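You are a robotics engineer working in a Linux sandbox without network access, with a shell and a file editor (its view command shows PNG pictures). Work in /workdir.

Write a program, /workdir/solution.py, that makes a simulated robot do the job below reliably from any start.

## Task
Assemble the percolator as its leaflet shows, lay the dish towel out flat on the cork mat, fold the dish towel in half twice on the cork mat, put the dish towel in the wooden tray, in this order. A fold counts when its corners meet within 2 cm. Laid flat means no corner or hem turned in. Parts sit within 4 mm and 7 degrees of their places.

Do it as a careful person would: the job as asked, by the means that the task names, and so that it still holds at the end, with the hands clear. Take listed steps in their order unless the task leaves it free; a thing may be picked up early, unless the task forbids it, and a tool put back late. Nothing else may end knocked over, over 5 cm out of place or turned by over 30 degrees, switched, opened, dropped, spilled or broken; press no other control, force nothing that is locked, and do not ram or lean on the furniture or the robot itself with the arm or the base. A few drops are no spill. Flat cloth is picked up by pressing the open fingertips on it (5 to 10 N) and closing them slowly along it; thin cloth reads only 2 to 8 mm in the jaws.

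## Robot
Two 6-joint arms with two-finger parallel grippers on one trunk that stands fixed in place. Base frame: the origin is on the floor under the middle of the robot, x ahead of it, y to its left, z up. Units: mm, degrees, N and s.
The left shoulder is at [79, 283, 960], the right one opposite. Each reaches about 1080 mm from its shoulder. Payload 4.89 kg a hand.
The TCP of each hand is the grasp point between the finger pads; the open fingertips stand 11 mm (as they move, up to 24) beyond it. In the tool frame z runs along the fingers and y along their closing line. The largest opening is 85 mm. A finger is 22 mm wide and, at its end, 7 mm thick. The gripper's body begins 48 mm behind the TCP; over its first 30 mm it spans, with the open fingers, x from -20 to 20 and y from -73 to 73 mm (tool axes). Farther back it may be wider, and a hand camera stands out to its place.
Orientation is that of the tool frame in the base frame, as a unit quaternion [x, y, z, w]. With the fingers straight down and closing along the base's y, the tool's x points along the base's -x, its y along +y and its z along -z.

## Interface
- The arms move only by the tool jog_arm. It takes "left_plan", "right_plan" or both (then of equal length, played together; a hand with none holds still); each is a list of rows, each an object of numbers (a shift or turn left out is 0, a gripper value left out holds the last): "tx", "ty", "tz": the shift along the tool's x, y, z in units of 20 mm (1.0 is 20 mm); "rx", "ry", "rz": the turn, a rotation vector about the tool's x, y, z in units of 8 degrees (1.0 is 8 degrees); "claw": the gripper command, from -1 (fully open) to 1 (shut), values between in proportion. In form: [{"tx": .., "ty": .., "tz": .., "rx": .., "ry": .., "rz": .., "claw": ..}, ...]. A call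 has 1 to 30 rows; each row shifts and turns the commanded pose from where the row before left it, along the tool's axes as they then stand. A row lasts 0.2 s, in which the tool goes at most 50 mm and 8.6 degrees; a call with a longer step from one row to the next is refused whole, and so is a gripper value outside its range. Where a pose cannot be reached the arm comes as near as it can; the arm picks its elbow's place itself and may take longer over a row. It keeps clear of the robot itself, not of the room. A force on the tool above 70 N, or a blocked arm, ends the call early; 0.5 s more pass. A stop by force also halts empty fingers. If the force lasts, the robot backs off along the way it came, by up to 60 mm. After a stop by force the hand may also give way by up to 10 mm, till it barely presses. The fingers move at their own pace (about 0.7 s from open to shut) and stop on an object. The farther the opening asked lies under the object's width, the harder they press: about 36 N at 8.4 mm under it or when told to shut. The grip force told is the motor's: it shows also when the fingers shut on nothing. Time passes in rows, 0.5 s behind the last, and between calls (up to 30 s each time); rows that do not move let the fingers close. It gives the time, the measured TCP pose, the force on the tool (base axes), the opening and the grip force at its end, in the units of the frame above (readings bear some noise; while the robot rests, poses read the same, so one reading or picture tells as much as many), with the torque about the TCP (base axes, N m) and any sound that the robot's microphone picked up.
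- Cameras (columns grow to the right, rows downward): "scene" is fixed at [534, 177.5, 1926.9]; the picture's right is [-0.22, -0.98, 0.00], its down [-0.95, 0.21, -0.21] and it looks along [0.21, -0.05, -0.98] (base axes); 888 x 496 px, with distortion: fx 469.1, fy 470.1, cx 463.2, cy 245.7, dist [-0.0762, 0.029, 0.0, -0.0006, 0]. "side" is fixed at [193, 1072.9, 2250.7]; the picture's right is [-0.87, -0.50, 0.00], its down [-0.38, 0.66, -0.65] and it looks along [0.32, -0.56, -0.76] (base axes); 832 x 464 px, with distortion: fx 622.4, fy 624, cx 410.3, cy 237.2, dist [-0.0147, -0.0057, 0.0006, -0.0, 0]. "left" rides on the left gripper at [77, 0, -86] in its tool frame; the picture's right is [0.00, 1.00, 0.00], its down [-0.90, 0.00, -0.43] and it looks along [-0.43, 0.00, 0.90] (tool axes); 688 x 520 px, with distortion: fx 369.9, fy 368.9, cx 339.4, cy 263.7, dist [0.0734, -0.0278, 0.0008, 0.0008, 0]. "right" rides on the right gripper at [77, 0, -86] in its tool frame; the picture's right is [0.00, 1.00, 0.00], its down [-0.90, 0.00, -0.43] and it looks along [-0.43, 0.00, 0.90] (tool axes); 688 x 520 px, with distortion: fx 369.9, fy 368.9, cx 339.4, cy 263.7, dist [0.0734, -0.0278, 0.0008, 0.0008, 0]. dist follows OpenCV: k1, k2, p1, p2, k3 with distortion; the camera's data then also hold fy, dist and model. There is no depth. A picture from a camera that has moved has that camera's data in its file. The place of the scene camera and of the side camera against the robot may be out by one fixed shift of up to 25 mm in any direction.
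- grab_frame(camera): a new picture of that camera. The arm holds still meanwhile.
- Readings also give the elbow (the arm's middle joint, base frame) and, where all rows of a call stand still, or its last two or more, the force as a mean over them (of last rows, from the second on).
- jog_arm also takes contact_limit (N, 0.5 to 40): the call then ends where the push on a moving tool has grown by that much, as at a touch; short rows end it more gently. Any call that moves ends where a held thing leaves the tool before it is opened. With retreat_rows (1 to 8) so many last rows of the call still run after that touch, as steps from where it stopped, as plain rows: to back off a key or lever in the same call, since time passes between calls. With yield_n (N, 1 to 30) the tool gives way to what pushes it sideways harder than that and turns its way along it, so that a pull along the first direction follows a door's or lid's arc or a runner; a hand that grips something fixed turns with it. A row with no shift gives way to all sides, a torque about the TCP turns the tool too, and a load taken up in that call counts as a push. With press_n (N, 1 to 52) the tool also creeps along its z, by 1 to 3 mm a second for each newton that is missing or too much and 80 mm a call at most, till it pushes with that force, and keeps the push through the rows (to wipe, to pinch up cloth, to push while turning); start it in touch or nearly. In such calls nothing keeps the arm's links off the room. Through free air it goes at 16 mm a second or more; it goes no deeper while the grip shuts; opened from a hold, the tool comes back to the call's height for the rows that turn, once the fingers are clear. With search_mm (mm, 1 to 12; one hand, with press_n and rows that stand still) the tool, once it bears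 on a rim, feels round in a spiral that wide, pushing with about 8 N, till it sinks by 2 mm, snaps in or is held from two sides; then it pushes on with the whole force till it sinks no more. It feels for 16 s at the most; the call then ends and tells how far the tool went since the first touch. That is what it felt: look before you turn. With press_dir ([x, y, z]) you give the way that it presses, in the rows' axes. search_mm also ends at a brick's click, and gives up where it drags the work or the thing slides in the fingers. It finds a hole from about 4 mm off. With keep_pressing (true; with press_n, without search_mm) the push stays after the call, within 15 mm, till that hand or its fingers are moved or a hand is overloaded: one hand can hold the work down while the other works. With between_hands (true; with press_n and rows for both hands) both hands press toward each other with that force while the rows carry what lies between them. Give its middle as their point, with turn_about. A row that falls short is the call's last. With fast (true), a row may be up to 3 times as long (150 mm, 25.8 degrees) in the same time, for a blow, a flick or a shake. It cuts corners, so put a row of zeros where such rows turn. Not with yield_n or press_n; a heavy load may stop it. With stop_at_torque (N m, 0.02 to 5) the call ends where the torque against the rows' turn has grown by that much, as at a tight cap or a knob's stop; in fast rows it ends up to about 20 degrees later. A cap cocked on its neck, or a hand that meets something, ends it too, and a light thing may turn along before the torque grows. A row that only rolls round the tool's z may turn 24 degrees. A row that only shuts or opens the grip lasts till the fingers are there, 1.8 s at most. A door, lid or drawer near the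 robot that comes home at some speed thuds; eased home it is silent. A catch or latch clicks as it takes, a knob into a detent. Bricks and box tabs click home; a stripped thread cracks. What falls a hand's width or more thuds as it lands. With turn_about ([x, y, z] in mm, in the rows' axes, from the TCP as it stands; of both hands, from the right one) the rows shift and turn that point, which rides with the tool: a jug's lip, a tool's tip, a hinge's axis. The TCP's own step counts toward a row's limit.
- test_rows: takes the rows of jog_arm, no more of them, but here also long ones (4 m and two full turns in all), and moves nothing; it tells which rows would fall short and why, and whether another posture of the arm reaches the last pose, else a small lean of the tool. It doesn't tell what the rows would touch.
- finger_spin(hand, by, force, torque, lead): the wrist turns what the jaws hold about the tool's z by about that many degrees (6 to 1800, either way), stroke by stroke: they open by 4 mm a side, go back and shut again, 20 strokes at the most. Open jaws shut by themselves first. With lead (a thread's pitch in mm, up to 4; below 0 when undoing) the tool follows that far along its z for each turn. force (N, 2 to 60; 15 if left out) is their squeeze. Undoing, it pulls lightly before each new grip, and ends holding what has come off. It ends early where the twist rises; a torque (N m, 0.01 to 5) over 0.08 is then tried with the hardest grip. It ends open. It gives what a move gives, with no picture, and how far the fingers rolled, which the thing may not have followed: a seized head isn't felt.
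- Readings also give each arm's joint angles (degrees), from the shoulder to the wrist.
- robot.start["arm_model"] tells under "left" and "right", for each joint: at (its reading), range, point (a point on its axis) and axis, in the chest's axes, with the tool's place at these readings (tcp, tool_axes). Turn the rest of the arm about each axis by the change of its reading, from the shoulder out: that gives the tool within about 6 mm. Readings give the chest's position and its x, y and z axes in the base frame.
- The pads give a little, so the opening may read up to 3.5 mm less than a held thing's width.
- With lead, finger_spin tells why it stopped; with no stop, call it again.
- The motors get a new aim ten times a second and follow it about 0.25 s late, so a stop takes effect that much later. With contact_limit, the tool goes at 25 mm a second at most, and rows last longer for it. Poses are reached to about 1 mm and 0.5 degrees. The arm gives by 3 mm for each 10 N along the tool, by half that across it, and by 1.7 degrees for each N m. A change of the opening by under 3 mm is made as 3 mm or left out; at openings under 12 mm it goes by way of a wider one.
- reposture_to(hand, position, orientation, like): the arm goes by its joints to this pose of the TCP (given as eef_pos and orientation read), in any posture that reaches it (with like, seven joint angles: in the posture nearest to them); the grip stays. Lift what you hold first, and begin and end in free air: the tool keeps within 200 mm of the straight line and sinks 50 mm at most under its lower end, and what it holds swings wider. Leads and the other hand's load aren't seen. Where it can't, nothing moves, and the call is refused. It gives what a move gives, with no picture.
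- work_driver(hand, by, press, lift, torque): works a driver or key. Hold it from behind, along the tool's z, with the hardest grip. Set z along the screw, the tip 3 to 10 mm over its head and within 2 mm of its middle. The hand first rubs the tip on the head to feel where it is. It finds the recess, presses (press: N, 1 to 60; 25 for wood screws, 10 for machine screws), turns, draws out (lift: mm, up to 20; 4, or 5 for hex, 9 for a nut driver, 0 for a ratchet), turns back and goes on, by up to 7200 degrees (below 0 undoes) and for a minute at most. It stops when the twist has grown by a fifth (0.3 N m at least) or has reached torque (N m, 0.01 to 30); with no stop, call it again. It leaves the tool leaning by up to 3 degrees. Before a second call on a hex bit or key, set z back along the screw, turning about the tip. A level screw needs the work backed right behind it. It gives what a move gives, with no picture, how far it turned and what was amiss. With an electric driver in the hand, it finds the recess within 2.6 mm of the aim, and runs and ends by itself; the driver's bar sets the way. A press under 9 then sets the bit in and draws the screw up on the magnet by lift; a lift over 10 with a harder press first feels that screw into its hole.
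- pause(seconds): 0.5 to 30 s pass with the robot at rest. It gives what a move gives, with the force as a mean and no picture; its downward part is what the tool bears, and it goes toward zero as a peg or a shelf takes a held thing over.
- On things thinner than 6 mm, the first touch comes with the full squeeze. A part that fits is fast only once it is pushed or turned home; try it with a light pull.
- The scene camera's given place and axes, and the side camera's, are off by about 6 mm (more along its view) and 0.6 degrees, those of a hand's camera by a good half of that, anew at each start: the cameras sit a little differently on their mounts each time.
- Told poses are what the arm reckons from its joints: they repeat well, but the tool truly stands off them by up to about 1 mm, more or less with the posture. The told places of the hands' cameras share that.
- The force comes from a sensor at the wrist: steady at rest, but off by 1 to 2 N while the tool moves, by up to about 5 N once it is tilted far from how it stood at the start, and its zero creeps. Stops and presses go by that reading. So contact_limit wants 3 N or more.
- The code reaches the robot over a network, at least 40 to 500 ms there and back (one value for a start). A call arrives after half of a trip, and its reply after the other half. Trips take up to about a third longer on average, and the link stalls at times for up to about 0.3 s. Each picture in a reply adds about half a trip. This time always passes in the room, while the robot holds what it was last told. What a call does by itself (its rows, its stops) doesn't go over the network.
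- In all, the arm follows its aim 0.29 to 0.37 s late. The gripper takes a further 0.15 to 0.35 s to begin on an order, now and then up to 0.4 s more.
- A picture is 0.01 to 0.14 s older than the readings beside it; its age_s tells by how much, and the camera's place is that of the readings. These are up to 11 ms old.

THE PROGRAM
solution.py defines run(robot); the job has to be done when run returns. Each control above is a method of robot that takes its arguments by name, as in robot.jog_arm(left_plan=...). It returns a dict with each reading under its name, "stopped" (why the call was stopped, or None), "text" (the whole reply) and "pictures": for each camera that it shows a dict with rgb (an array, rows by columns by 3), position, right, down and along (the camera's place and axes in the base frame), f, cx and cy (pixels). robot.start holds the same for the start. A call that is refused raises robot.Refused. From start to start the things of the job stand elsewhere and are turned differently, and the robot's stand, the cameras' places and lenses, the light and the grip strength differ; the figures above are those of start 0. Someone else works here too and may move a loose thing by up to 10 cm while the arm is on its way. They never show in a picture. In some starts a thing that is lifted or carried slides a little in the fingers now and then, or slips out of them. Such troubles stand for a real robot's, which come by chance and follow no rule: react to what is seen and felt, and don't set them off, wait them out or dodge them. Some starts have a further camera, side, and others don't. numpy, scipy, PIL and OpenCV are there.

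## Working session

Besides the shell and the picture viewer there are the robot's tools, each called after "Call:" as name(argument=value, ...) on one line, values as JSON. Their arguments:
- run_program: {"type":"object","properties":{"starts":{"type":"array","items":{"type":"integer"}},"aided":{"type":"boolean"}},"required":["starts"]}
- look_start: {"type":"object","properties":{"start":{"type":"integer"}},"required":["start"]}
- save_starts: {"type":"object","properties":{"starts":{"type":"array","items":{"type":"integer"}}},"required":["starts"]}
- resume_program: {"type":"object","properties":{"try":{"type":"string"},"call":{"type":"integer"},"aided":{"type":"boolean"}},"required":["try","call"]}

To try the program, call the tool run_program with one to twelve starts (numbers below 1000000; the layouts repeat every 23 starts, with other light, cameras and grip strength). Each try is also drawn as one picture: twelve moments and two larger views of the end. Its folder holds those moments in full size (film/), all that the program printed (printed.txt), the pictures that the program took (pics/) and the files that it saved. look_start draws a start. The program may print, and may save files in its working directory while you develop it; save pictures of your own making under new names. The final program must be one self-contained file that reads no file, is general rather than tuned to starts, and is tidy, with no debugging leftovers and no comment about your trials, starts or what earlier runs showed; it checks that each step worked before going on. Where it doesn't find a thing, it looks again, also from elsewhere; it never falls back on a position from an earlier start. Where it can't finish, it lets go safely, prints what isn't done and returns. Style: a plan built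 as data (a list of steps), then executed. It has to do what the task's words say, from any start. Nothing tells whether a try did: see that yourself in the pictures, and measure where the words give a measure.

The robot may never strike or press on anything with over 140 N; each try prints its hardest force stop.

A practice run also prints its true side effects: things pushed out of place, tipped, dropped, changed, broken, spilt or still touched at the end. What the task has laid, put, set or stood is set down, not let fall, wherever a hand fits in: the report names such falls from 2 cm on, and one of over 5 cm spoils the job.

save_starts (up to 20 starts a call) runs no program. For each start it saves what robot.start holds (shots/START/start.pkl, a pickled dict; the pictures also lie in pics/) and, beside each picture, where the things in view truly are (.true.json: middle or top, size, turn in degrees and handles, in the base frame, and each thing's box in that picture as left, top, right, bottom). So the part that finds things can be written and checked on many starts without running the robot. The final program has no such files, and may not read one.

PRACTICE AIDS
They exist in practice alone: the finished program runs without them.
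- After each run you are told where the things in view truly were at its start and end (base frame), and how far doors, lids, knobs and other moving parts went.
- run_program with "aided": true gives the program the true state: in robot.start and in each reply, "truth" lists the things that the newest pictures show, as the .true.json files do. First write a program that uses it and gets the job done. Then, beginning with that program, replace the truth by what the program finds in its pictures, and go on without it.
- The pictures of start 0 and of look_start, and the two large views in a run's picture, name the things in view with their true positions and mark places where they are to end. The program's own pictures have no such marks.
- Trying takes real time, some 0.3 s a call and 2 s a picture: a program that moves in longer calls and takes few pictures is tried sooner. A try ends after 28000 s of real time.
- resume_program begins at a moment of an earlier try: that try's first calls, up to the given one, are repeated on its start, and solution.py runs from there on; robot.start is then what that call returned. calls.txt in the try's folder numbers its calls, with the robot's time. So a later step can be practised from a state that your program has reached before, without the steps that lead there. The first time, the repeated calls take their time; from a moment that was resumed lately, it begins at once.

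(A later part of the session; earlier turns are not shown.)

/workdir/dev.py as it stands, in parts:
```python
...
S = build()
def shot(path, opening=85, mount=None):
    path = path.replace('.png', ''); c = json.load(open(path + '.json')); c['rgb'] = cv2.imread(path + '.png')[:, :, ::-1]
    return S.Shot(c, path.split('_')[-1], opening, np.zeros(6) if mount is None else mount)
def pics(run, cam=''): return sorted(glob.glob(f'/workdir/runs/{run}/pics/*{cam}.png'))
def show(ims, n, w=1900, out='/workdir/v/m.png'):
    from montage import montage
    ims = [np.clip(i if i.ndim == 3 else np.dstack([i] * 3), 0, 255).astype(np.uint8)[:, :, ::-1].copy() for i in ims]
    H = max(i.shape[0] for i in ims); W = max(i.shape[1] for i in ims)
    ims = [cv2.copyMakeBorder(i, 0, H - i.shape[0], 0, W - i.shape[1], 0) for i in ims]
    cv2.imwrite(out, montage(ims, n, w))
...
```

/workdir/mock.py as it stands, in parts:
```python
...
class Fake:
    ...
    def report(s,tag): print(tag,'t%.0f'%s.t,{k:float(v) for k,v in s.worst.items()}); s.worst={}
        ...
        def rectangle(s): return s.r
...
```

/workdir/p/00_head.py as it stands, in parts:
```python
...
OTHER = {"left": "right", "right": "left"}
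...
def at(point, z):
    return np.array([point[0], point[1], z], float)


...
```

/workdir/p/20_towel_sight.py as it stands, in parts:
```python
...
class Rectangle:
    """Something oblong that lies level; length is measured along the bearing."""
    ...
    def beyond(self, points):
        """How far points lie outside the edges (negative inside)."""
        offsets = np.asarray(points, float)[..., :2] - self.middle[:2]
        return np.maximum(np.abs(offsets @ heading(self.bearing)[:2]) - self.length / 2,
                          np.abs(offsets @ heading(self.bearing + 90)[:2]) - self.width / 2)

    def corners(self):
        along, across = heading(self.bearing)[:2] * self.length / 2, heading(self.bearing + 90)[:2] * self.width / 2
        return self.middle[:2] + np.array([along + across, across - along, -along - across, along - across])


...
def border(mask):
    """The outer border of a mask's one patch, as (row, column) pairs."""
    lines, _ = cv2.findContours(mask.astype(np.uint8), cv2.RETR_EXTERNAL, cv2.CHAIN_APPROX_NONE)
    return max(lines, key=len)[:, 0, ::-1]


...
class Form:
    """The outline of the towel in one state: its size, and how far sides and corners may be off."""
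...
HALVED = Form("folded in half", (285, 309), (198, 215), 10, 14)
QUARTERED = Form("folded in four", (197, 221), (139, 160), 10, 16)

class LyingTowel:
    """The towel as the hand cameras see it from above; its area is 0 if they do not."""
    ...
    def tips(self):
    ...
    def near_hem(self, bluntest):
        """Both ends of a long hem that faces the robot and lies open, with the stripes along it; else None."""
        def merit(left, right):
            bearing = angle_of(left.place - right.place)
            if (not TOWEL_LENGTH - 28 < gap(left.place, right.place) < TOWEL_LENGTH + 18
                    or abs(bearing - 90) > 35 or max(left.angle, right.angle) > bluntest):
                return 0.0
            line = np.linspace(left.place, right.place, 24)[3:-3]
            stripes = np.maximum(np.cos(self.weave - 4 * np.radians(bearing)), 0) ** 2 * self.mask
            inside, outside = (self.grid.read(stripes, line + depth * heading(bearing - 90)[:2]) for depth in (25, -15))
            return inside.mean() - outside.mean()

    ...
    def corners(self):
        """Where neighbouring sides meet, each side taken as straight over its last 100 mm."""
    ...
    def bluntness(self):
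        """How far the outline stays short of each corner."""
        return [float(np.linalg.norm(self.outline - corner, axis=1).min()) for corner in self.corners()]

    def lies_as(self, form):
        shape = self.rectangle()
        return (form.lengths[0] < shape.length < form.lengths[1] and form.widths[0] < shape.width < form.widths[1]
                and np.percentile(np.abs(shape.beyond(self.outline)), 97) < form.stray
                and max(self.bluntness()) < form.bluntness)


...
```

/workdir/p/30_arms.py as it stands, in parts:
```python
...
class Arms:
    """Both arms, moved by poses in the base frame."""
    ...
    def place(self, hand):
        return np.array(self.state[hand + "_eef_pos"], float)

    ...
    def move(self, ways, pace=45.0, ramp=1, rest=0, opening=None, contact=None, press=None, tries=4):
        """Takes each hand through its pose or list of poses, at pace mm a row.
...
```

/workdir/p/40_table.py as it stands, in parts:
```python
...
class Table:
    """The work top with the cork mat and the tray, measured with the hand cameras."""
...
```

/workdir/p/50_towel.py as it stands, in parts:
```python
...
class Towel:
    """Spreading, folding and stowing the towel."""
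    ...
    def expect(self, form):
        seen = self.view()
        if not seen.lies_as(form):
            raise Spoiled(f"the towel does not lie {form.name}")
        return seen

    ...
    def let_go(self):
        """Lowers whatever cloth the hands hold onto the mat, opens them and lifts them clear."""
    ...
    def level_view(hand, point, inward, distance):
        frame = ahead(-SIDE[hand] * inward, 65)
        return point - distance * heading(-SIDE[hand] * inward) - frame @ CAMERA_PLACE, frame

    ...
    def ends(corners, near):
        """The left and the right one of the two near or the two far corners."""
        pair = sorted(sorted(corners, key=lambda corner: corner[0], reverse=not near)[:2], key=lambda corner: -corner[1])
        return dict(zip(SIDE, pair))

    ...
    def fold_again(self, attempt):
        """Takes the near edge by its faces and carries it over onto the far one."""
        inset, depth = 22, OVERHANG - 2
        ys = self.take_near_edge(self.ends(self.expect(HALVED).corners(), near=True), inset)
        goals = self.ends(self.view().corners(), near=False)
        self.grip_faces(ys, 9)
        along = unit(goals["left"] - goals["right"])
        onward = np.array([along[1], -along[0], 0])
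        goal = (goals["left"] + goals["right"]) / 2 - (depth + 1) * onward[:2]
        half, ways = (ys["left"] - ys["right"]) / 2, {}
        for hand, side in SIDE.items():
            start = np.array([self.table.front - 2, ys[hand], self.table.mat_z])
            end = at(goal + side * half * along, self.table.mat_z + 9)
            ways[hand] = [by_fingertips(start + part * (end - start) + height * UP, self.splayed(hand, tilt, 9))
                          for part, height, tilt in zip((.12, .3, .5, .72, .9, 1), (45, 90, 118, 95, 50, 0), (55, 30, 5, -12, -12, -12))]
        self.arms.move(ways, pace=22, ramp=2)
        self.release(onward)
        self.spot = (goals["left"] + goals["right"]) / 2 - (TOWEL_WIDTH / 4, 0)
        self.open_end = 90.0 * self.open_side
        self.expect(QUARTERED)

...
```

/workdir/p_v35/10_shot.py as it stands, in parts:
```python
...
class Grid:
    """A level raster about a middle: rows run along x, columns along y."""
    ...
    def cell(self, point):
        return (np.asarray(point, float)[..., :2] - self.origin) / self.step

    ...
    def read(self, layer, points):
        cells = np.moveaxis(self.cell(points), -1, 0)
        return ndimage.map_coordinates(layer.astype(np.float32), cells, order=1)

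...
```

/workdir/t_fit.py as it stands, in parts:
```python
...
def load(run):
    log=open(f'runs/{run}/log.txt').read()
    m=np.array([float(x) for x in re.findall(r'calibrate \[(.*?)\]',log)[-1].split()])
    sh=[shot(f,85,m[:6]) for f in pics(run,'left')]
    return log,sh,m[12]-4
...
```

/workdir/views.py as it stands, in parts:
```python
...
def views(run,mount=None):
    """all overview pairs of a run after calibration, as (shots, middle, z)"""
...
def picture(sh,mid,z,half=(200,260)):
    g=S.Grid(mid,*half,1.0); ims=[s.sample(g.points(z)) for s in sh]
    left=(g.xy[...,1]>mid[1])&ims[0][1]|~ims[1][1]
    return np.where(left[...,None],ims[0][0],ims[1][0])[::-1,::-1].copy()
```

```bash
cd /workdir && cat > mock3.py <<'E'
from mock import *
S.note=lambda *a:None; S.note_seen=lambda *a:None
Real=S.LyingTowel
def synth(poly,mid,half=(290,400)):
    t=Real.__new__(Real); t.grid=g=S.Grid(mid,*half,1.0); m=np.zeros(g.shape,np.uint8)
    cv2.fillPoly(m,[g.cell(np.array(poly,float))[:,::-1].round().astype(np.int32)],1); t.mask=m>0; t.area=float(m.sum())
    t.outline=g.place(S.border(t.mask)); t.middle=g.xy[t.mask].mean(axis=0); t.depth=S.ndimage.distance_transform_edt(t.mask); t.whole=True; t.weave=np.zeros(g.shape); return t
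rect=lambda m,*a:S.Rectangle(np.array(m,float),*a).corners()
for my in (-110,-10,90):
  for flap in (1,-1):
    r=Fake(); A=S.Arms(r); A.look=lambda h:None; T=S.Table(A); T.mat=S.Rectangle(np.array([810.,my]),0,400,560); T.mat_z=744; T.front=588; T.tray=S.Rectangle(np.array([790.,my-423]),0,285,225); W=S.Towel(A,T)
    def low(hand):
        g=S.at(A.place(S.OTHER[hand]),1020)
        for i,d in ((35,400),(55,300),(15,300)): A.move({hand:W.level_view(hand,g,i,d)},opening=85)
        return g
    W.lowest_corner=low; y0=max(my-20,-90); side=1 if my-45>0 else -1
    flaps=[(668,y0+253),(668,y0-253),(668+239,y0+flap*85)]
    Q=[lambda:rect((800,my),30,250,120),lambda:flaps,lambda:flaps,lambda:rect(W.middle,88,412,293),lambda:rect(W.middle,90,412,293),
       lambda:rect(W.spot,0,296,208),lambda:rect((570+148,W.spot[1]),0,296,208),lambda:rect(W.spot,90,208,150),lambda:rect(W.spot,5,208,150),lambda:rect(T.tray.middle,0,208,150)]
    S.LyingTowel=lambda shots,mid,z,half=(290,400):synth(Q.pop(0)(),mid,half)
    print(my,flap)
    for f in (W.spread,W.fold_once,W.fold_again,W.stow):
        f(0)
        if f==W.spread or flap==1: r.report(f.__name__)
    W.let_go(); assert not Q
E
python3 mock3.py; cat > t_hem.py <<'E'
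from views import *
import sys
for run in sys.argv[1:]:
    for n,sh,mid,z in views(run)[1:]:
        seen=S.LyingTowel(sh,mid,z)
        if not seen.area: continue
        r=seen.rectangle(); d=np.abs(r.beyond(seen.outline)); h=seen.near_hem(112)
        print(run[-7:],n,'a%.2f %dx%d s%.1f'%(seen.area/121302,r.length,r.width,np.percentile(d,97)),np.round(seen.bluntness()).astype(int),'hem' if h else '-','HEM' if seen.near_hem(132) else '-',[f.name[-4:] for f in (S.FLAT,S.NEARLY_FLAT,S.HALVED,S.QUARTERED) if seen.lies_as(f)])
E
python3 t_hem.py 017_start12 017_start2 017_start14 $(ls runs | grep -E '^02[2-7]_start2')
```

```text
-110 1
spread t93 {'lroll': 98.1, 'lstretch': 803.65, 'lbend': 256.88, 'l-sing': -0.67, 'rroll': 115.78, 'rstretch': 798.57, 'rbend': 266.6, 'r-sing': -0.55, '-gap': -256.0}
fold_once t118 {'lroll': 73.18, 'lstretch': 803.77, 'lbend': 114.91, 'l-sing': -0.9, 'rroll': 81.55, 'rstretch': 803.6, 'rbend': 117.31, 'r-sing': -0.82, '-gap': -243.0}
fold_again t141 {'lroll': 83.64, 'lstretch': 803.72, 'lbend': 262.67, 'l-sing': -0.89, 'rroll': 83.36, 'rstretch': 801.7, 'rbend': 265.79, 'r-sing': -0.98, '-gap': -164.0}
stow t190 {'lroll': 89.84, 'lstretch': 802.77, 'lbend': 104.43, 'l-sing': -1.0, '-gap': -214.0, 'rroll': 119.01, 'rstretch': 755.3, 'rbend': 236.95, 'r-sing': -0.63}
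-110 -1
spread t93 {'lroll': 98.1, 'lstretch': 803.65, 'lbend': 256.88, 'l-sing': -0.67, 'rroll': 115.78, 'rstretch': 799.5, 'rbend': 266.6, 'r-sing': -0.55, '-gap': -256.0}
-10 1
spread t93 {'lroll': 99.86, 'lstretch': 803.27, 'lbend': 266.52, 'l-sing': -0.62, 'rroll': 112.49, 'rstretch': 803.17, 'rbend': 267.11, 'r-sing': -0.6, '-gap': -256.0}
fold_once t118 {'lroll': 73.18, 'lstretch': 803.77, 'lbend': 129.59, 'l-sing': -0.9, 'rroll': 81.55, 'rstretch': 803.6, 'rbend': 117.31, 'r-sing': -0.82, '-gap': -243.0}
fold_again t140 {'lroll': 83.64, 'lstretch': 803.72, 'lbend': 262.67, 'l-sing': -0.89, 'rroll': 83.36, 'rstretch': 801.7, 'rbend': 265.79, 'r-sing': -0.98, '-gap': -164.0}
stow t189 {'lroll': 100.34, 'lstretch': 802.77, 'lbend': 105.3, 'l-sing': -1.0, '-gap': -256.0, 'rroll': 111.86, 'rstretch': 755.3, 'rbend': 236.95, 'r-sing': -0.63}
-10 -1
spread t93 {'lroll': 99.86, 'lstretch': 803.91, 'lbend': 266.52, 'l-sing': -0.62, 'rroll': 112.49, 'rstretch': 800.65, 'rbend': 267.11, 'r-sing': -0.6, '-gap': -256.0}
90 1
spread t91 {'lroll': 114.94, 'lstretch': 803.12, 'lbend': 267.08, 'l-sing': -0.57, 'rroll': 98.53, 'rstretch': 802.57, 'rbend': 266.56, 'r-sing': -0.66, '-gap': -256.0}
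fold_once t116 {'lroll': 81.55, 'lstretch': 803.8, 'lbend': 117.31, 'l-sing': -0.82, 'rroll': 73.18, 'rstretch': 803.77, 'rbend': 130.33, 'r-sing': -0.9, '-gap': -243.0}
fold_again t138 {'lroll': 83.36, 'lstretch': 801.7, 'lbend': 265.79, 'l-sing': -0.98, 'rroll': 83.64, 'rstretch': 803.72, 'rbend': 262.67, 'r-sing': -0.89, '-gap': -164.0}
stow t184 {'lroll': 110.61, 'lstretch': 802.77, 'lbend': 105.89, 'l-sing': -1.0, '-gap': -256.0, 'rroll': 104.12, 'rstretch': 764.39, 'rbend': 267.95, 'r-sing': -0.85}
90 -1
spread t92 {'lroll': 114.94, 'lstretch': 800.65, 'lbend': 267.08, 'l-sing': -0.57, 'rroll': 98.53, 'rstretch': 804.0, 'rbend': 266.56, 'r-sing': -0.66, '-gap': -256.0}
start12 66 a0.48 353x206 s92.3 [  2  39 144  23] - - []
start12 80 a0.70 314x289 s52.1 [ 3  3 17  2] - - []
start12 94 a0.71 313x289 s46.2 [26  1  3  2] - - []
start12 108 a0.75 329x292 s42.5 [ 3  8 22  1] - - []
start12 121 a0.92 390x288 s20.8 [3 1 2 1] - - []
start12 157 a0.64 426x197 s65.7 [ 26  37 104  67] - - []
start12 172 a0.98 406x294 s7.6 [4 3 1 3] hem HEM []
start12 175 a0.98 406x294 s7.5 [4 2 1 3] hem HEM []
start12 187 a0.51 295x209 s5.0 [2 1 2 3] - - ['half']
start12 204 a0.26 201x157 s3.4 [1 5 2 1] - - ['four']
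_start2 65 a0.59 407x190 s44.7 [16  2 49 56] - - []
_start2 80 a0.96 404x289 s7.6 [1 5 1 2] hem HEM []
_start2 93 a0.99 408x293 s4.8 [1 5 3 1] hem HEM ['flat', 'flat']
_start2 97 a0.99 407x293 s4.6 [1 5 3 2] hem HEM ['flat', 'flat']
_start2 111 a0.51 297x208 s2.0 [7 2 1 5] - - ['half']
_start2 129 a0.28 207x161 s11.4 [ 4  6  0 14] - - []
start14 64 a0.60 428x189 s57.1 [28 23 56  7] - - []
start14 79 a0.90 391x287 s23.0 [ 2  1 33  2] - - []
start14 92 a0.90 394x284 s17.5 [5 1 7 3] - - []
start14 106 a0.90 393x284 s18.3 [3 1 9 2] - - []
start14 115 a0.91 400x280 s16.0 [1 2 0 6] - - []
start14 124 a0.92 406x279 s17.4 [4 2 0 7] - - []
_start2 116 a1.00 412x295 s2.0 [4 2 1 5] hem HEM ['flat', 'flat']
_start2 130 a0.51 298x205 s2.1 [5 3 1 3] - - ['half']
_start2 138 a0.53 308x206 s13.9 [5 7 6 3] - - []
_start2 140 a0.53 308x207 s13.6 [5 6 5 3] - - []
_start2 153 a0.26 207x152 s2.0 [4 1 5 5] - - ['four']
_start2 164 a0.26 209x150 s2.3 [3 6 3 3] - - ['four']
_start2 173 a0.27 211x150 s9.5 [4 4 3 3] - - ['four']
_start2 141 a0.53 309x206 s13.7 [5 7 5 3] - - []
```

```bash
cd /workdir && cat > t_dbg.py <<'E'
from views import *
for n,sh,mid,z in views('017_start12'):
    if n==121:
        seen=S.LyingTowel(sh,mid,z); print([(t.place,round(t.angle)) for t in seen.tips()]); S.note=print; seen.near_hem(112)
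E
python3 t_dbg.py
```

```text
[(array([ 649.19, -272.84]), 94), (array([ 930.19, -235.84]), 96), (array([916.19, 112.16]), 85), (array([628.19, 138.16]), 100)]
  near hem (np.float32(0.4), [(array([628.19, 138.16]), 100), (array([ 649.19, -272.84]), 94)])
```

```bash
cd /workdir && cat > ed.py <<'E'
def sub(path, old, new, count=1):
    s=open(path).read(); assert old in s, (path, old[:60]); open(path,'w').write(s.replace(old,new,count))
def between(path, a, b, new):
    s=open(path).read(); i=s.index(a); j=s.index(b,i) if b else len(s); open(path,'w').write(s[:i]+new+s[j:])
H,N,SH,TS,PS,A,TB,P,T,PL=['p/'+f for f in ('00_head.py','01_note.py','10_shot.py','20_towel_sight.py','25_part_sight.py','30_arms.py','40_table.py','45_percolator.py','50_towel.py','60_plan.py')]
E
python3 - <<'E'
from ed import *
sub(TS,'for depth in (25, -15))','for depth in (25, -24))')
sub(TS,'QUARTERED = ','ROUGHLY_HALVED = Form("folded in half", (282, 318), (196, 217), 18, 18)\nQUARTERED = ')
sub(T,'self.ends(self.expect(HALVED).corners(), near=True)','self.ends(self.expect(ROUGHLY_HALVED).corners(), near=True)')
E
python3 t_dbg.py; ./mk.sh; cat > lg2.sh <<'E'
#!/bin/bash
# short log of a full batch
cd /workdir; for d in runs/$1_start${2:-*}; do echo "== $d $(tail -3 $d/log.txt | grep -o ' r[0-9]* t[0-9]*' | tail -1)"; grep -E "^(STEP|TROUBLE|EXC|END|  seen|  span|  flap)|left the tool" $d/log.txt | grep -v -E "^STEP (fit|find).* 0$" | sed -E 's/stopped in row [0-9]+ //; s/ [lr]\[[0-9].*//; s/^STEP /#/; s/the dish towel //; s/out flat on the cork mat//; s/  seen \[[^]]*\]//; s/ True//; s/stray /s/; s/area /a/; s/blunt //; s/array\(//g; s/  +/ /g; s/, /,/g; s/\.\]/]/g' | cut -c1-${3:-110}; done
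E
chmod +x lg2.sh
```

```text
[(array([ 649.19, -272.84]), 94), (array([ 930.19, -235.84]), 96), (array([916.19, 112.16]), 85), (array([628.19, 138.16]), 100)]
  near hem (np.float32(0.9), [(array([628.19, 138.16]), 100), (array([ 649.19, -272.84]), 94)])
1605 solution.py
```

Call:
run_program(starts=[0,1,3,5,7,10,12,13,14,16], aided=true)

```text
start 0: the program ran to its end; ended at 806 s after 410 calls; force stops 0; side effects: none; picture: runs/036_start0/film.png
truly, at the start (base frame, mm): coffee pot middle [943.0, 353.0, 797.0], turned -134.0 degrees; pump stem middle [707.0, 452.0, 804.0], turned -167.0 degrees; coffee basket middle [647.0, 350.0, 758.0], turned 124.0 degrees; spreader plate middle [749.0, 311.0, 746.0], turned 102.0 degrees; coffee pot lid middle [830.0, 506.0, 759.0], turned 168.0 degrees; dish towel middle [829.0, 22.0, 765.0], its own corners [[726.0, 111.0, 750.0], [790.0, 33.0, 745.0], [949.0, -56.0, 747.0], [806.0, -34.0, 760.0]], 20% lying open; cork mat top [810.0, -10.0, 744.0], turned -90.0 degrees; wooden tray top [790.0, -433.0, 746.0], turned -90.0 degrees
truly, at the end (base frame, mm): coffee pot middle [943.0, 353.0, 797.0], turned -134.0 degrees; pump stem middle [951.0, 362.0, 808.0], turned -143.0 degrees; coffee basket middle [952.0, 362.0, 834.0], turned 121.0 degrees; spreader plate middle [952.0, 361.0, 858.0], turned 93.0 degrees; coffee pot lid middle [950.0, 362.0, 868.0], turned -133.0 degrees; dish towel middle [706.0, -35.0, 748.0], its own corners [[635.0, -272.0, 745.0], [833.0, -138.0, 748.0], [658.0, 215.0, 752.0], [871.0, 50.0, 748.0]], 58% lying open; cork mat top [810.0, -10.0, 744.0], turned -90.0 degrees; wooden tray top [790.0, -433.0, 746.0], turned -90.0 degrees; wooden tray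 middle [790.0, -433.0, 757.0], turned -90.0 degrees
Could not fit the pump stem: the pump stem is no longer where it was seen.
Could not lay the dish towel out flat on the cork mat: the towel's flaps are not in view.
Could not lay the dish towel out flat on the cork mat: the towel's flaps are not in view.
Could not lay the dish towel out flat on the cork mat: the towel's flaps are not in view.
Could not lay the dish towel out flat on the cork mat: the towel's flaps are not in view.
Could not lay the dish towel out flat on the cork mat: the towel's flaps are not in view.
Could not lay the dish towel out flat on the cork mat: the towel's flaps are not in view.
Could not lay the dish towel out flat on the cork mat: the towel's flaps are not in view.
Could not lay the dish towel out flat on the cork mat: the towel's flaps are not in view.
Could not lay the dish towel out flat on the cork mat: the towel's flaps are not in view.
Not done: lay the dish towel out flat on the cork mat; fold the dish towel in half; fold the dish towel in half again; put the dish towel in the wooden tray

start 1: the program ran to its end; ended at 757 s after 403 calls; force stops 0; side effects: none; picture: runs/036_start1/film.png
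truly, at the start (base frame, mm): coffee pot middle [945.0, 334.0, 797.0], turned 3.0 degrees; pump stem middle [669.0, 419.0, 804.0], turned -92.0 degrees; coffee basket middle [661.0, 321.0, 758.0], turned -96.0 degrees; spreader plate middle [808.0, 314.0, 746.0], turned 24.0 degrees; coffee pot lid middle [780.0, 451.0, 759.0], turned 84.0 degrees; dish towel middle [820.0, -47.0, 766.0], its own corners [[691.0, 6.0, 745.0], [785.0, -42.0, 745.0], [925.0, -106.0, 748.0], [745.0, -94.0, 747.0]], 22% lying open; cork mat top [810.0, -10.0, 744.0], turned -90.0 degrees; wooden tray top [790.0, -433.0, 746.0], turned -90.0 degrees
truly, at the end (base frame, mm): coffee pot middle [945.0, 334.0, 797.0], turned 3.0 degrees; pump stem middle [936.0, 333.0, 808.0], turned -71.0 degrees; coffee basket middle [936.0, 333.0, 834.0], turned -95.0 degrees; spreader plate middle [936.0, 333.0, 858.0], turned 28.0 degrees; coffee pot lid middle [934.0, 333.0, 868.0], turned 124.0 degrees; dish towel middle [687.0, -25.0, 752.0], its own corners [[647.0, -274.0, 745.0], [803.0, -116.0, 750.0], [674.0, 194.0, 746.0], [818.0, 76.0, 745.0]], 49% lying open; cork mat top [810.0, -10.0, 744.0], turned -90.0 degrees; wooden tray top [790.0, -433.0, 746.0], turned -90.0 degrees; wooden tray middle [790.0, -433.0, 757.0], turned -90.0 degrees
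Could not lay the dish towel out flat on the cork mat: the towel's flaps are not in view.
Could not lay the dish towel out flat on the cork mat: the towel's flaps are not in view.
Could not lay the dish towel out flat on the cork mat: the towel's flaps are not in view.
Could not lay the dish towel out flat on the cork mat: the towel's flaps are not in view.
Could not lay the dish towel out flat on the cork mat: the towel's flaps are not in view.
Could not lay the dish towel out flat on the cork mat: the towel's flaps are not in view.
Could not lay the dish towel out flat on the cork mat: the towel's flaps are not in view.
Could not lay the dish towel out flat on the cork mat: the towel's flaps are not in view.
Could not lay the dish towel out flat on the cork mat: the towel's flaps are not in view.
Not done: lay the dish towel out flat on the cork mat; fold the dish towel in half; fold the dish towel in half again; put the dish towel in the wooden tray

start 3: the program ran to its end; ended at 836 s after 401 calls; force stops 0; side effects: none; picture: runs/036_start3/film.png
truly, at the start (base frame, mm): coffee pot middle [936.0, 387.0, 797.0], turned 5.0 degrees; pump stem middle [652.0, 421.0, 804.0], turned -82.0 degrees; coffee basket middle [737.0, 534.0, 758.0], turned 100.0 degrees; spreader plate middle [745.0, 384.0, 746.0], turned -94.0 degrees; coffee pot lid middle [851.0, 510.0, 759.0], turned 159.0 degrees; dish towel middle [794.0, 7.0, 770.0], its own corners [[665.0, 28.0, 749.0], [755.0, -4.0, 745.0], [913.0, 19.0, 745.0], [748.0, 23.0, 808.0]], 15% lying open; cork mat top [810.0, 40.0, 744.0], turned -90.0 degrees; wooden tray top [790.0, -383.0, 746.0], turned -90.0 degrees
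truly, at the end (base frame, mm): coffee pot middle [936.0, 387.0, 797.0], turned 5.0 degrees; pump stem middle [925.0, 387.0, 808.0], turned -68.0 degrees; coffee basket middle [925.0, 387.0, 834.0], turned 145.0 degrees; spreader plate middle [925.0, 386.0, 858.0], turned -87.0 degrees; coffee pot lid middle [926.0, 386.0, 868.0], turned -135.0 degrees; dish towel middle [729.0, 18.0, 747.0], its own corners [[649.0, -228.0, 745.0], [882.0, -57.0, 746.0], [651.0, 269.0, 745.0], [883.0, 95.0, 746.0]], 60% lying open; cork mat top [810.0, 40.0, 744.0], turned -90.0 degrees; wooden tray top [790.0, -383.0, 746.0], turned -90.0 degrees; wooden tray middle [790.0, -383.0, 757.0], turned -90.0 degrees
Could not lay the dish towel out flat on the cork mat: the towel's flaps are not in view.
Could not lay the dish towel out flat on the cork mat: the towel's flaps are not in view.
Could not lay the dish towel out flat on the cork mat: the towel's flaps are not in view.
Could not lay the dish towel out flat on the cork mat: the towel's flaps are not in view.
Could not lay the dish towel out flat on the cork mat: the towel's flaps are not in view.
Could not lay the dish towel out flat on the cork mat: the towel's flaps are not in view.
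Could not lay the dish towel out flat on the cork mat: the towel's flaps are not in view.
Could not lay the dish towel out flat on the cork mat: the towel's flaps are not in view.
Could not lay the dish towel out flat on the cork mat: the towel's flaps are not in view.
Not done: lay the dish towel out flat on the cork mat; fold the dish towel in half; fold the dish towel in half again; put the dish towel in the wooden tray

start 5: the program ran to its end; ended at 851 s after 402 calls; force stops 0; side effects: none; picture: runs/036_start5/film.png
truly, at the start (base frame, mm): coffee pot middle [945.0, 302.0, 797.0], turned -83.0 degrees; pump stem middle [682.0, 471.0, 804.0], turned -143.0 degrees; coffee basket middle [662.0, 360.0, 758.0], turned 142.0 degrees; spreader plate middle [799.0, 358.0, 746.0], turned 84.0 degrees; coffee pot lid middle [943.0, 461.0, 759.0], turned 109.0 degrees; dish towel middle [814.0, -64.0, 769.0], its own corners [[711.0, 2.0, 751.0], [782.0, -65.0, 745.0], [949.0, -107.0, 747.0], [780.0, -33.0, 805.0]], 17% lying open; cork mat top [810.0, -10.0, 744.0], turned -90.0 degrees; wooden tray top [790.0, -433.0, 746.0], turned -90.0 degrees
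truly, at the end (base frame, mm): coffee pot middle [945.0, 302.0, 797.0], turned -83.0 degrees; pump stem middle [943.0, 314.0, 808.0], turned -109.0 degrees; coffee basket middle [943.0, 314.0, 834.0], turned 157.0 degrees; spreader plate middle [943.0, 314.0, 858.0], turned 103.0 degrees; coffee pot lid middle [944.0, 313.0, 868.0], turned 177.0 degrees; dish towel middle [703.0, -29.0, 750.0], its own corners [[655.0, -278.0, 748.0], [839.0, -142.0, 749.0], [656.0, 211.0, 748.0], [840.0, 85.0, 752.0]], 54% lying open; cork mat top [810.0, -10.0, 744.0], turned -90.0 degrees; wooden tray top [790.0, -433.0, 746.0], turned -90.0 degrees; wooden tray middle [790.0, -433.0, 757.0], turned -90.0 degrees
Could not lay the dish towel out flat on the cork mat: the towel's flaps are not in view.
Could not lay the dish towel out flat on the cork mat: the towel's flaps are not in view.
Could not lay the dish towel out flat on the cork mat: the towel's flaps are not in view.
Could not lay the dish towel out flat on the cork mat: the towel's flaps are not in view.
Could not lay the dish towel out flat on the cork mat: the towel's flaps are not in view.
Could not lay the dish towel out flat on the cork mat: the towel's flaps are not in view.
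Could not lay the dish towel out flat on the cork mat: the towel's flaps are not in view.
Could not lay the dish towel out flat on the cork mat: the towel's flaps are not in view.
Could not lay the dish towel out flat on the cork mat: the towel's flaps are not in view.
Not done: lay the dish towel out flat on the cork mat; fold the dish towel in half; fold the dish towel in half again; put the dish towel in the wooden tray

start 7: the program ran to its end; ended at 921 s after 408 calls; force stops 0; side effects: none; picture: runs/036_start7/film.png
truly, at the start (base frame, mm): coffee pot middle [907.0, 400.0, 797.0], turned -8.0 degrees; pump stem middle [657.0, 534.0, 804.0], turned 176.0 degrees; coffee basket middle [661.0, 424.0, 758.0], turned -71.0 degrees; spreader plate middle [770.0, 366.0, 746.0], turned 45.0 degrees; coffee pot lid middle [815.0, 577.0, 759.0], turned 160.0 degrees; dish towel middle [846.0, 116.0, 768.0], its own corners [[718.0, 92.0, 747.0], [821.0, 95.0, 745.0], [985.0, 114.0, 745.0], [822.0, 55.0, 745.0]], 19% lying open; cork mat top [810.0, 40.0, 744.0], turned -90.0 degrees; wooden tray top [790.0, -383.0, 746.0], turned -90.0 degrees
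truly, at the end (base frame, mm): coffee pot middle [907.0, 400.0, 797.0], turned -8.0 degrees; pump stem middle [897.0, 402.0, 808.0], turned -147.0 degrees; coffee basket middle [897.0, 401.0, 834.0], turned -58.0 degrees; spreader plate middle [897.0, 402.0, 858.0], turned 30.0 degrees; coffee pot lid middle [896.0, 401.0, 868.0], turned -128.0 degrees; dish towel middle [716.0, 16.0, 752.0], its own corners [[645.0, 261.0, 755.0], [730.0, 9.0, 746.0], [660.0, -229.0, 746.0], [878.0, -37.0, 745.0]], 45% lying open; cork mat top [810.0, 40.0, 744.0], turned -90.0 degrees; wooden tray top [790.0, -383.0, 746.0], turned -90.0 degrees; wooden tray middle [790.0, -383.0, 757.0], turned -90.0 degrees
Could not lay the dish towel out flat on the cork mat: the towel's flaps are not in view.
Could not lay the dish towel out flat on the cork mat: the towel's flaps are not in view.
Could not lay the dish towel out flat on the cork mat: the towel's flaps are not in view.
Could not lay the dish towel out flat on the cork mat: the towel's flaps are not in view.
Could not lay the dish towel out flat on the cork mat: the towel's flaps are not in view.
Could not lay the dish towel out flat on the cork mat: the towel's flaps are not in view.
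Could not lay the dish towel out flat on the cork mat: the towel's flaps are not in view.
Could not lay the dish towel out flat on the cork mat: the towel's flaps are not in view.
Could not lay the dish towel out flat on the cork mat: the towel's flaps are not in view.
Not done: lay the dish towel out flat on the cork mat; fold the dish towel in half; fold the dish towel in half again; put the dish towel in the wooden tray

start 10: the program ran to its end; ended at 814 s after 400 calls; force stops 0; side effects: none; picture: runs/036_start10/film.png
truly, at the start (base frame, mm): coffee pot middle [936.0, 398.0, 797.0], turned -148.0 degrees; pump stem middle [664.0, 463.0, 804.0], turned -159.0 degrees; coffee basket middle [772.0, 534.0, 758.0], turned -158.0 degrees; spreader plate middle [678.0, 348.0, 746.0], turned 71.0 degrees; coffee pot lid middle [789.0, 417.0, 759.0], turned -177.0 degrees; dish towel middle [833.0, 55.0, 766.0], its own corners [[706.0, 19.0, 745.0], [811.0, 37.0, 745.0], [981.0, 49.0, 745.0], [867.0, 104.0, 745.0]], 18% lying open; cork mat top [810.0, -10.0, 744.0], turned -90.0 degrees; wooden tray top [790.0, -433.0, 746.0], turned -90.0 degrees
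truly, at the end (base frame, mm): coffee pot middle [936.0, 398.0, 797.0], turned -148.0 degrees; pump stem middle [947.0, 405.0, 808.0], turned -139.0 degrees; coffee basket middle [947.0, 405.0, 834.0], turned -129.0 degrees; spreader plate middle [948.0, 405.0, 858.0], turned 67.0 degrees; coffee pot lid middle [946.0, 403.0, 868.0], turned -165.0 degrees; dish towel middle [706.0, -37.0, 749.0], its own corners [[658.0, -273.0, 747.0], [841.0, -138.0, 748.0], [642.0, 217.0, 745.0], [867.0, 36.0, 745.0]], 56% lying open; cork mat top [810.0, -10.0, 744.0], turned -90.0 degrees; wooden tray top [790.0, -433.0, 746.0], turned -90.0 degrees; wooden tray middle [790.0, -433.0, 757.0], turned -90.0 degrees
Could not lay the dish towel out flat on the cork mat: the towel's flaps are not in view.
Could not lay the dish towel out flat on the cork mat: the towel's flaps are not in view.
Could not lay the dish towel out flat on the cork mat: the towel's flaps are not in view.
Could not lay the dish towel out flat on the cork mat: the towel's flaps are not in view.
Could not lay the dish towel out flat on the cork mat: the towel's flaps are not in view.
Could not lay the dish towel out flat on the cork mat: the towel's flaps are not in view.
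Could not lay the dish towel out flat on the cork mat: the towel's flaps are not in view.
Could not lay the dish towel out flat on the cork mat: the towel's flaps are not in view.
Could not lay the dish towel out flat on the cork mat: the towel's flaps are not in view.
Not done: lay the dish towel out flat on the cork mat; fold the dish towel in half; fold the dish towel in half again; put the dish towel in the wooden tray

start 12: the program ran to its end; ended at 894 s after 420 calls; force stops 0; side effects: none; picture: runs/036_start12/film.png
truly, at the start (base frame, mm): coffee pot middle [929.0, 339.0, 797.0], turned -35.0 degrees; pump stem middle [627.0, 490.0, 804.0], turned 150.0 degrees; coffee basket middle [677.0, 357.0, 758.0], turned 164.0 degrees; spreader plate middle [771.0, 349.0, 746.0], turned -56.0 degrees; coffee pot lid middle [807.0, 512.0, 759.0], turned -106.0 degrees; dish towel middle [825.0, -29.0, 770.0], its own corners [[702.0, 0.0, 746.0], [800.0, -46.0, 746.0], [954.0, -68.0, 747.0], [772.0, -41.0, 803.0]], 18% lying open; cork mat top [810.0, -10.0, 744.0], turned -90.0 degrees; wooden tray top [790.0, -433.0, 746.0], turned -90.0 degrees
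truly, at the end (base frame, mm): coffee pot middle [929.0, 339.0, 797.0], turned -35.0 degrees; pump stem middle [919.0, 346.0, 808.0], turned -179.0 degrees; coffee basket middle [919.0, 347.0, 834.0], turned 170.0 degrees; spreader plate middle [919.0, 346.0, 858.0], turned -51.0 degrees; coffee pot lid middle [920.0, 346.0, 868.0], turned -46.0 degrees; dish towel middle [705.0, -20.0, 750.0], its own corners [[659.0, -278.0, 745.0], [816.0, -38.0, 752.0], [643.0, 221.0, 745.0], [854.0, 42.0, 745.0]], 55% lying open; cork mat top [810.0, -10.0, 744.0], turned -90.0 degrees; wooden tray top [790.0, -433.0, 746.0], turned -90.0 degrees; wooden tray middle [790.0, -433.0, 757.0], turned -90.0 degrees
Could not lay the dish towel out flat on the cork mat: the towel's flaps are not in view.
Could not lay the dish towel out flat on the cork mat: the towel's flaps are not in view.
Could not lay the dish towel out flat on the cork mat: the towel's flaps are not in view.
Could not lay the dish towel out flat on the cork mat: the towel's flaps are not in view.
Could not lay the dish towel out flat on the cork mat: the towel's flaps are not in view.
Could not lay the dish towel out flat on the cork mat: the towel's flaps are not in view.
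Could not lay the dish towel out flat on the cork mat: the towel's flaps are not in view.
Could not lay the dish towel out flat on the cork mat: the towel's flaps are not in view.
Could not lay the dish towel out flat on the cork mat: the towel's flaps are not in view.
Not done: lay the dish towel out flat on the cork mat; fold the dish towel in half; fold the dish towel in half again; put the dish towel in the wooden tray

start 13: the program ran to its end; ended at 848 s after 401 calls; force stops 0; side effects: none; picture: runs/036_start13/film.png
truly, at the start (base frame, mm): coffee pot middle [922.0, 369.0, 797.0], turned -37.0 degrees; pump stem middle [682.0, 469.0, 804.0], turned -139.0 degrees; coffee basket middle [657.0, 360.0, 758.0], turned -56.0 degrees; spreader plate middle [783.0, 362.0, 746.0], turned -99.0 degrees; coffee pot lid middle [814.0, 513.0, 759.0], turned 93.0 degrees; dish towel middle [805.0, 20.0, 765.0], its own corners [[667.0, 53.0, 749.0], [764.0, 37.0, 745.0], [933.0, 13.0, 747.0], [764.0, 4.0, 804.0]], 21% lying open; cork mat top [810.0, -10.0, 744.0], turned -90.0 degrees; wooden tray top [790.0, -433.0, 746.0], turned -90.0 degrees
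truly, at the end (base frame, mm): coffee pot middle [922.0, 369.0, 797.0], turned -37.0 degrees; pump stem middle [915.0, 376.0, 808.0], turned -111.0 degrees; coffee basket middle [915.0, 376.0, 834.0], turned -55.0 degrees; spreader plate middle [915.0, 377.0, 858.0], turned -100.0 degrees; coffee pot lid middle [913.0, 376.0, 868.0], turned 153.0 degrees; dish towel middle [716.0, -19.0, 748.0], its own corners [[661.0, -275.0, 745.0], [888.0, -92.0, 748.0], [651.0, 226.0, 753.0], [837.0, 79.0, 747.0]], 59% lying open; cork mat top [810.0, -10.0, 744.0], turned -90.0 degrees; wooden tray top [790.0, -433.0, 746.0], turned -90.0 degrees; wooden tray middle [790.0, -433.0, 757.0], turned -90.0 degrees
Could not lay the dish towel out flat on the cork mat: the towel's flaps are not in view.
Could not lay the dish towel out flat on the cork mat: the towel's flaps are not in view.
Could not lay the dish towel out flat on the cork mat: the towel's flaps are not in view.
Could not lay the dish towel out flat on the cork mat: the towel's flaps are not in view.
Could not lay the dish towel out flat on the cork mat: the towel's flaps are not in view.
Could not lay the dish towel out flat on the cork mat: the towel's flaps are not in view.
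Could not lay the dish towel out flat on the cork mat: the towel's flaps are not in view.
Could not lay the dish towel out flat on the cork mat: the towel's flaps are not in view.
Could not lay the dish towel out flat on the cork mat: the towel's flaps are not in view.
Not done: lay the dish towel out flat on the cork mat; fold the dish towel in half; fold the dish towel in half again; put the dish towel in the wooden tray

start 14: the program ran to its end; ended at 882 s after 436 calls; force stops 0; side effects: dish towel is still touched; picture: runs/036_start14/film.png
truly, at the start (base frame, mm): coffee pot middle [891.0, 314.0, 797.0], turned -15.0 degrees; pump stem middle [723.0, 445.0, 804.0], turned -17.0 degrees; coffee basket middle [633.0, 307.0, 758.0], turned -15.0 degrees; spreader plate middle [730.0, 344.0, 746.0], turned 110.0 degrees; coffee pot lid middle [833.0, 438.0, 759.0], turned -87.0 degrees; dish towel middle [849.0, -154.0, 766.0], its own corners [[733.0, -100.0, 759.0], [814.0, -141.0, 745.0], [985.0, -183.0, 745.0], [802.0, -185.0, 797.0]], 17% lying open; cork mat top [810.0, -60.0, 744.0], turned -90.0 degrees; wooden tray top [790.0, -483.0, 746.0], turned -90.0 degrees; wooden tray middle [790.0, -483.0, 757.0], turned -90.0 degrees
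truly, at the end (base frame, mm): coffee pot middle [891.0, 314.0, 797.0], turned -15.0 degrees; pump stem middle [881.0, 316.0, 808.0], turned 24.0 degrees; coffee basket middle [881.0, 316.0, 834.0], turned -3.0 degrees; spreader plate middle [881.0, 316.0, 858.0], turned 116.0 degrees; coffee pot lid middle [880.0, 318.0, 868.0], turned -15.0 degrees; dish towel middle [771.0, -86.0, 1262.0], its own corners [[750.0, -145.0, 1033.0], [831.0, -4.0, 1126.0], [802.0, -42.0, 1493.0], [788.0, -85.0, 1245.0]], 8% lying open; cork mat top [810.0, -60.0, 744.0], turned -90.0 degrees; wooden tray top [790.0, -483.0, 746.0], turned -90.0 degrees; wooden tray middle [790.0, -483.0, 757.0], turned -90.0 degrees
Could not lay the dish towel out flat on the cork mat: the towel's flaps are not in view.
Could not lay the dish towel out flat on the cork mat: the towel's flaps are not in view.
Could not lay the dish towel out flat on the cork mat: the towel's flaps are not in view.
Could not lay the dish towel out flat on the cork mat: the towel's flaps are not in view.
Could not lay the dish towel out flat on the cork mat: the towel's flaps are not in view.
Could not lay the dish towel out flat on the cork mat: the towel's flaps are not in view.
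Could not lay the dish towel out flat on the cork mat: the towel's flaps are not in view.
Could not lay the dish towel out flat on the cork mat: the towel's flaps are not in view.
Could not lay the dish towel out flat on the cork mat: the hanging corner could not be gripped.
While letting go: the left hand cannot reach [ 842.   -6. 1500.].
Not done: lay the dish towel out flat on the cork mat; fold the dish towel in half; fold the dish towel in half again; put the dish towel in the wooden tray

start 16: the program ran to its end; ended at 869 s after 449 calls; force stops 0; side effects: none; picture: runs/036_start16/film.png
truly, at the start (base frame, mm): coffee pot middle [918.0, 322.0, 797.0], turned 49.0 degrees; pump stem middle [707.0, 497.0, 804.0], turned 74.0 degrees; coffee basket middle [663.0, 364.0, 758.0], turned -157.0 degrees; spreader plate middle [784.0, 392.0, 746.0], turned 170.0 degrees; coffee pot lid middle [843.0, 506.0, 759.0], turned 86.0 degrees; dish towel middle [850.0, -49.0, 766.0], its own corners [[715.0, -16.0, 745.0], [800.0, -64.0, 745.0], [939.0, -98.0, 745.0], [803.0, -1.0, 758.0]], 20% lying open; cork mat top [810.0, -10.0, 744.0], turned -90.0 degrees; wooden tray top [790.0, -433.0, 746.0], turned -90.0 degrees
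truly, at the end (base frame, mm): coffee pot middle [921.0, 322.0, 797.0], turned 44.0 degrees; pump stem middle [914.0, 313.0, 808.0], turned 128.0 degrees; coffee basket middle [915.0, 313.0, 834.0], turned -147.0 degrees; spreader plate middle [915.0, 312.0, 858.0], turned -157.0 degrees; coffee pot lid middle [912.0, 314.0, 868.0], turned 159.0 degrees; dish towel middle [723.0, -34.0, 750.0], its own corners [[673.0, -279.0, 745.0], [841.0, -136.0, 750.0], [634.0, 203.0, 752.0], [836.0, 47.0, 745.0]], 48% lying open; cork mat top [810.0, -10.0, 744.0], turned -90.0 degrees; wooden tray top [790.0, -433.0, 746.0], turned -90.0 degrees; wooden tray middle [790.0, -433.0, 757.0], turned -90.0 degrees
Could not fit the pump stem: the pump stem is no longer where it was seen.
Could not lay the dish towel out flat on the cork mat: the towel's flaps are not in view.
Could not lay the dish towel out flat on the cork mat: the towel's flaps are not in view.
Could not lay the dish towel out flat on the cork mat: the towel's flaps are not in view.
Could not lay the dish towel out flat on the cork mat: the towel's flaps are not in view.
Could not lay the dish towel out flat on the cork mat: the towel's flaps are not in view.
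Could not lay the dish towel out flat on the cork mat: the towel's flaps are not in view.
Could not lay the dish towel out flat on the cork mat: the towel's flaps are not in view.
Could not lay the dish towel out flat on the cork mat: the towel's flaps are not in view.
Could not lay the dish towel out flat on the cork mat: the towel's flaps are not in view.
Not done: lay the dish towel out flat on the cork mat; fold the dish towel in half; fold the dish towel in half again; put the dish towel in the wooden tray
```

```bash
cd /workdir; cat > t_low.py <<'E'
from views import *
import sys
def lows(run):
    log=open(f'runs/{run}/log.txt').read(); m=np.array([float(x) for x in re.findall(r'calibrate \[(.*?)\]',log)[-1].split()])
    fs=[f for f in pics(run) if ('left' in f or 'right' in f)]
    for a,b in zip(fs,fs[1:]):
        if 'left' in a and 'right' in b and json.load(open(a[:-4]+'.json'))['position'][2]<900 and json.load(open(b[:-4]+'.json'))['position'][2]<900:
            yield int(a.split('/')[-1].split('_')[0]),[shot(a,2,m[:6]),shot(b,2,m[6:12])],m[12]+2
if __name__=='__main__':
    ims=[]
    for run in ('036_start0','036_start3'):
        n,sh,z=next(lows(run)); print(n)
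        ims+=[s.rgb*(.6+.4*s.free[...,None]) for s in sh]
        mid=(sh[0].tool_place+sh[1].tool_place)[:2]/2+(150,0); ims.append(picture(sh,mid,z,(200,300)))
    show(ims,3,1500)
E
python3 t_low.py
```

```text
170
159
```

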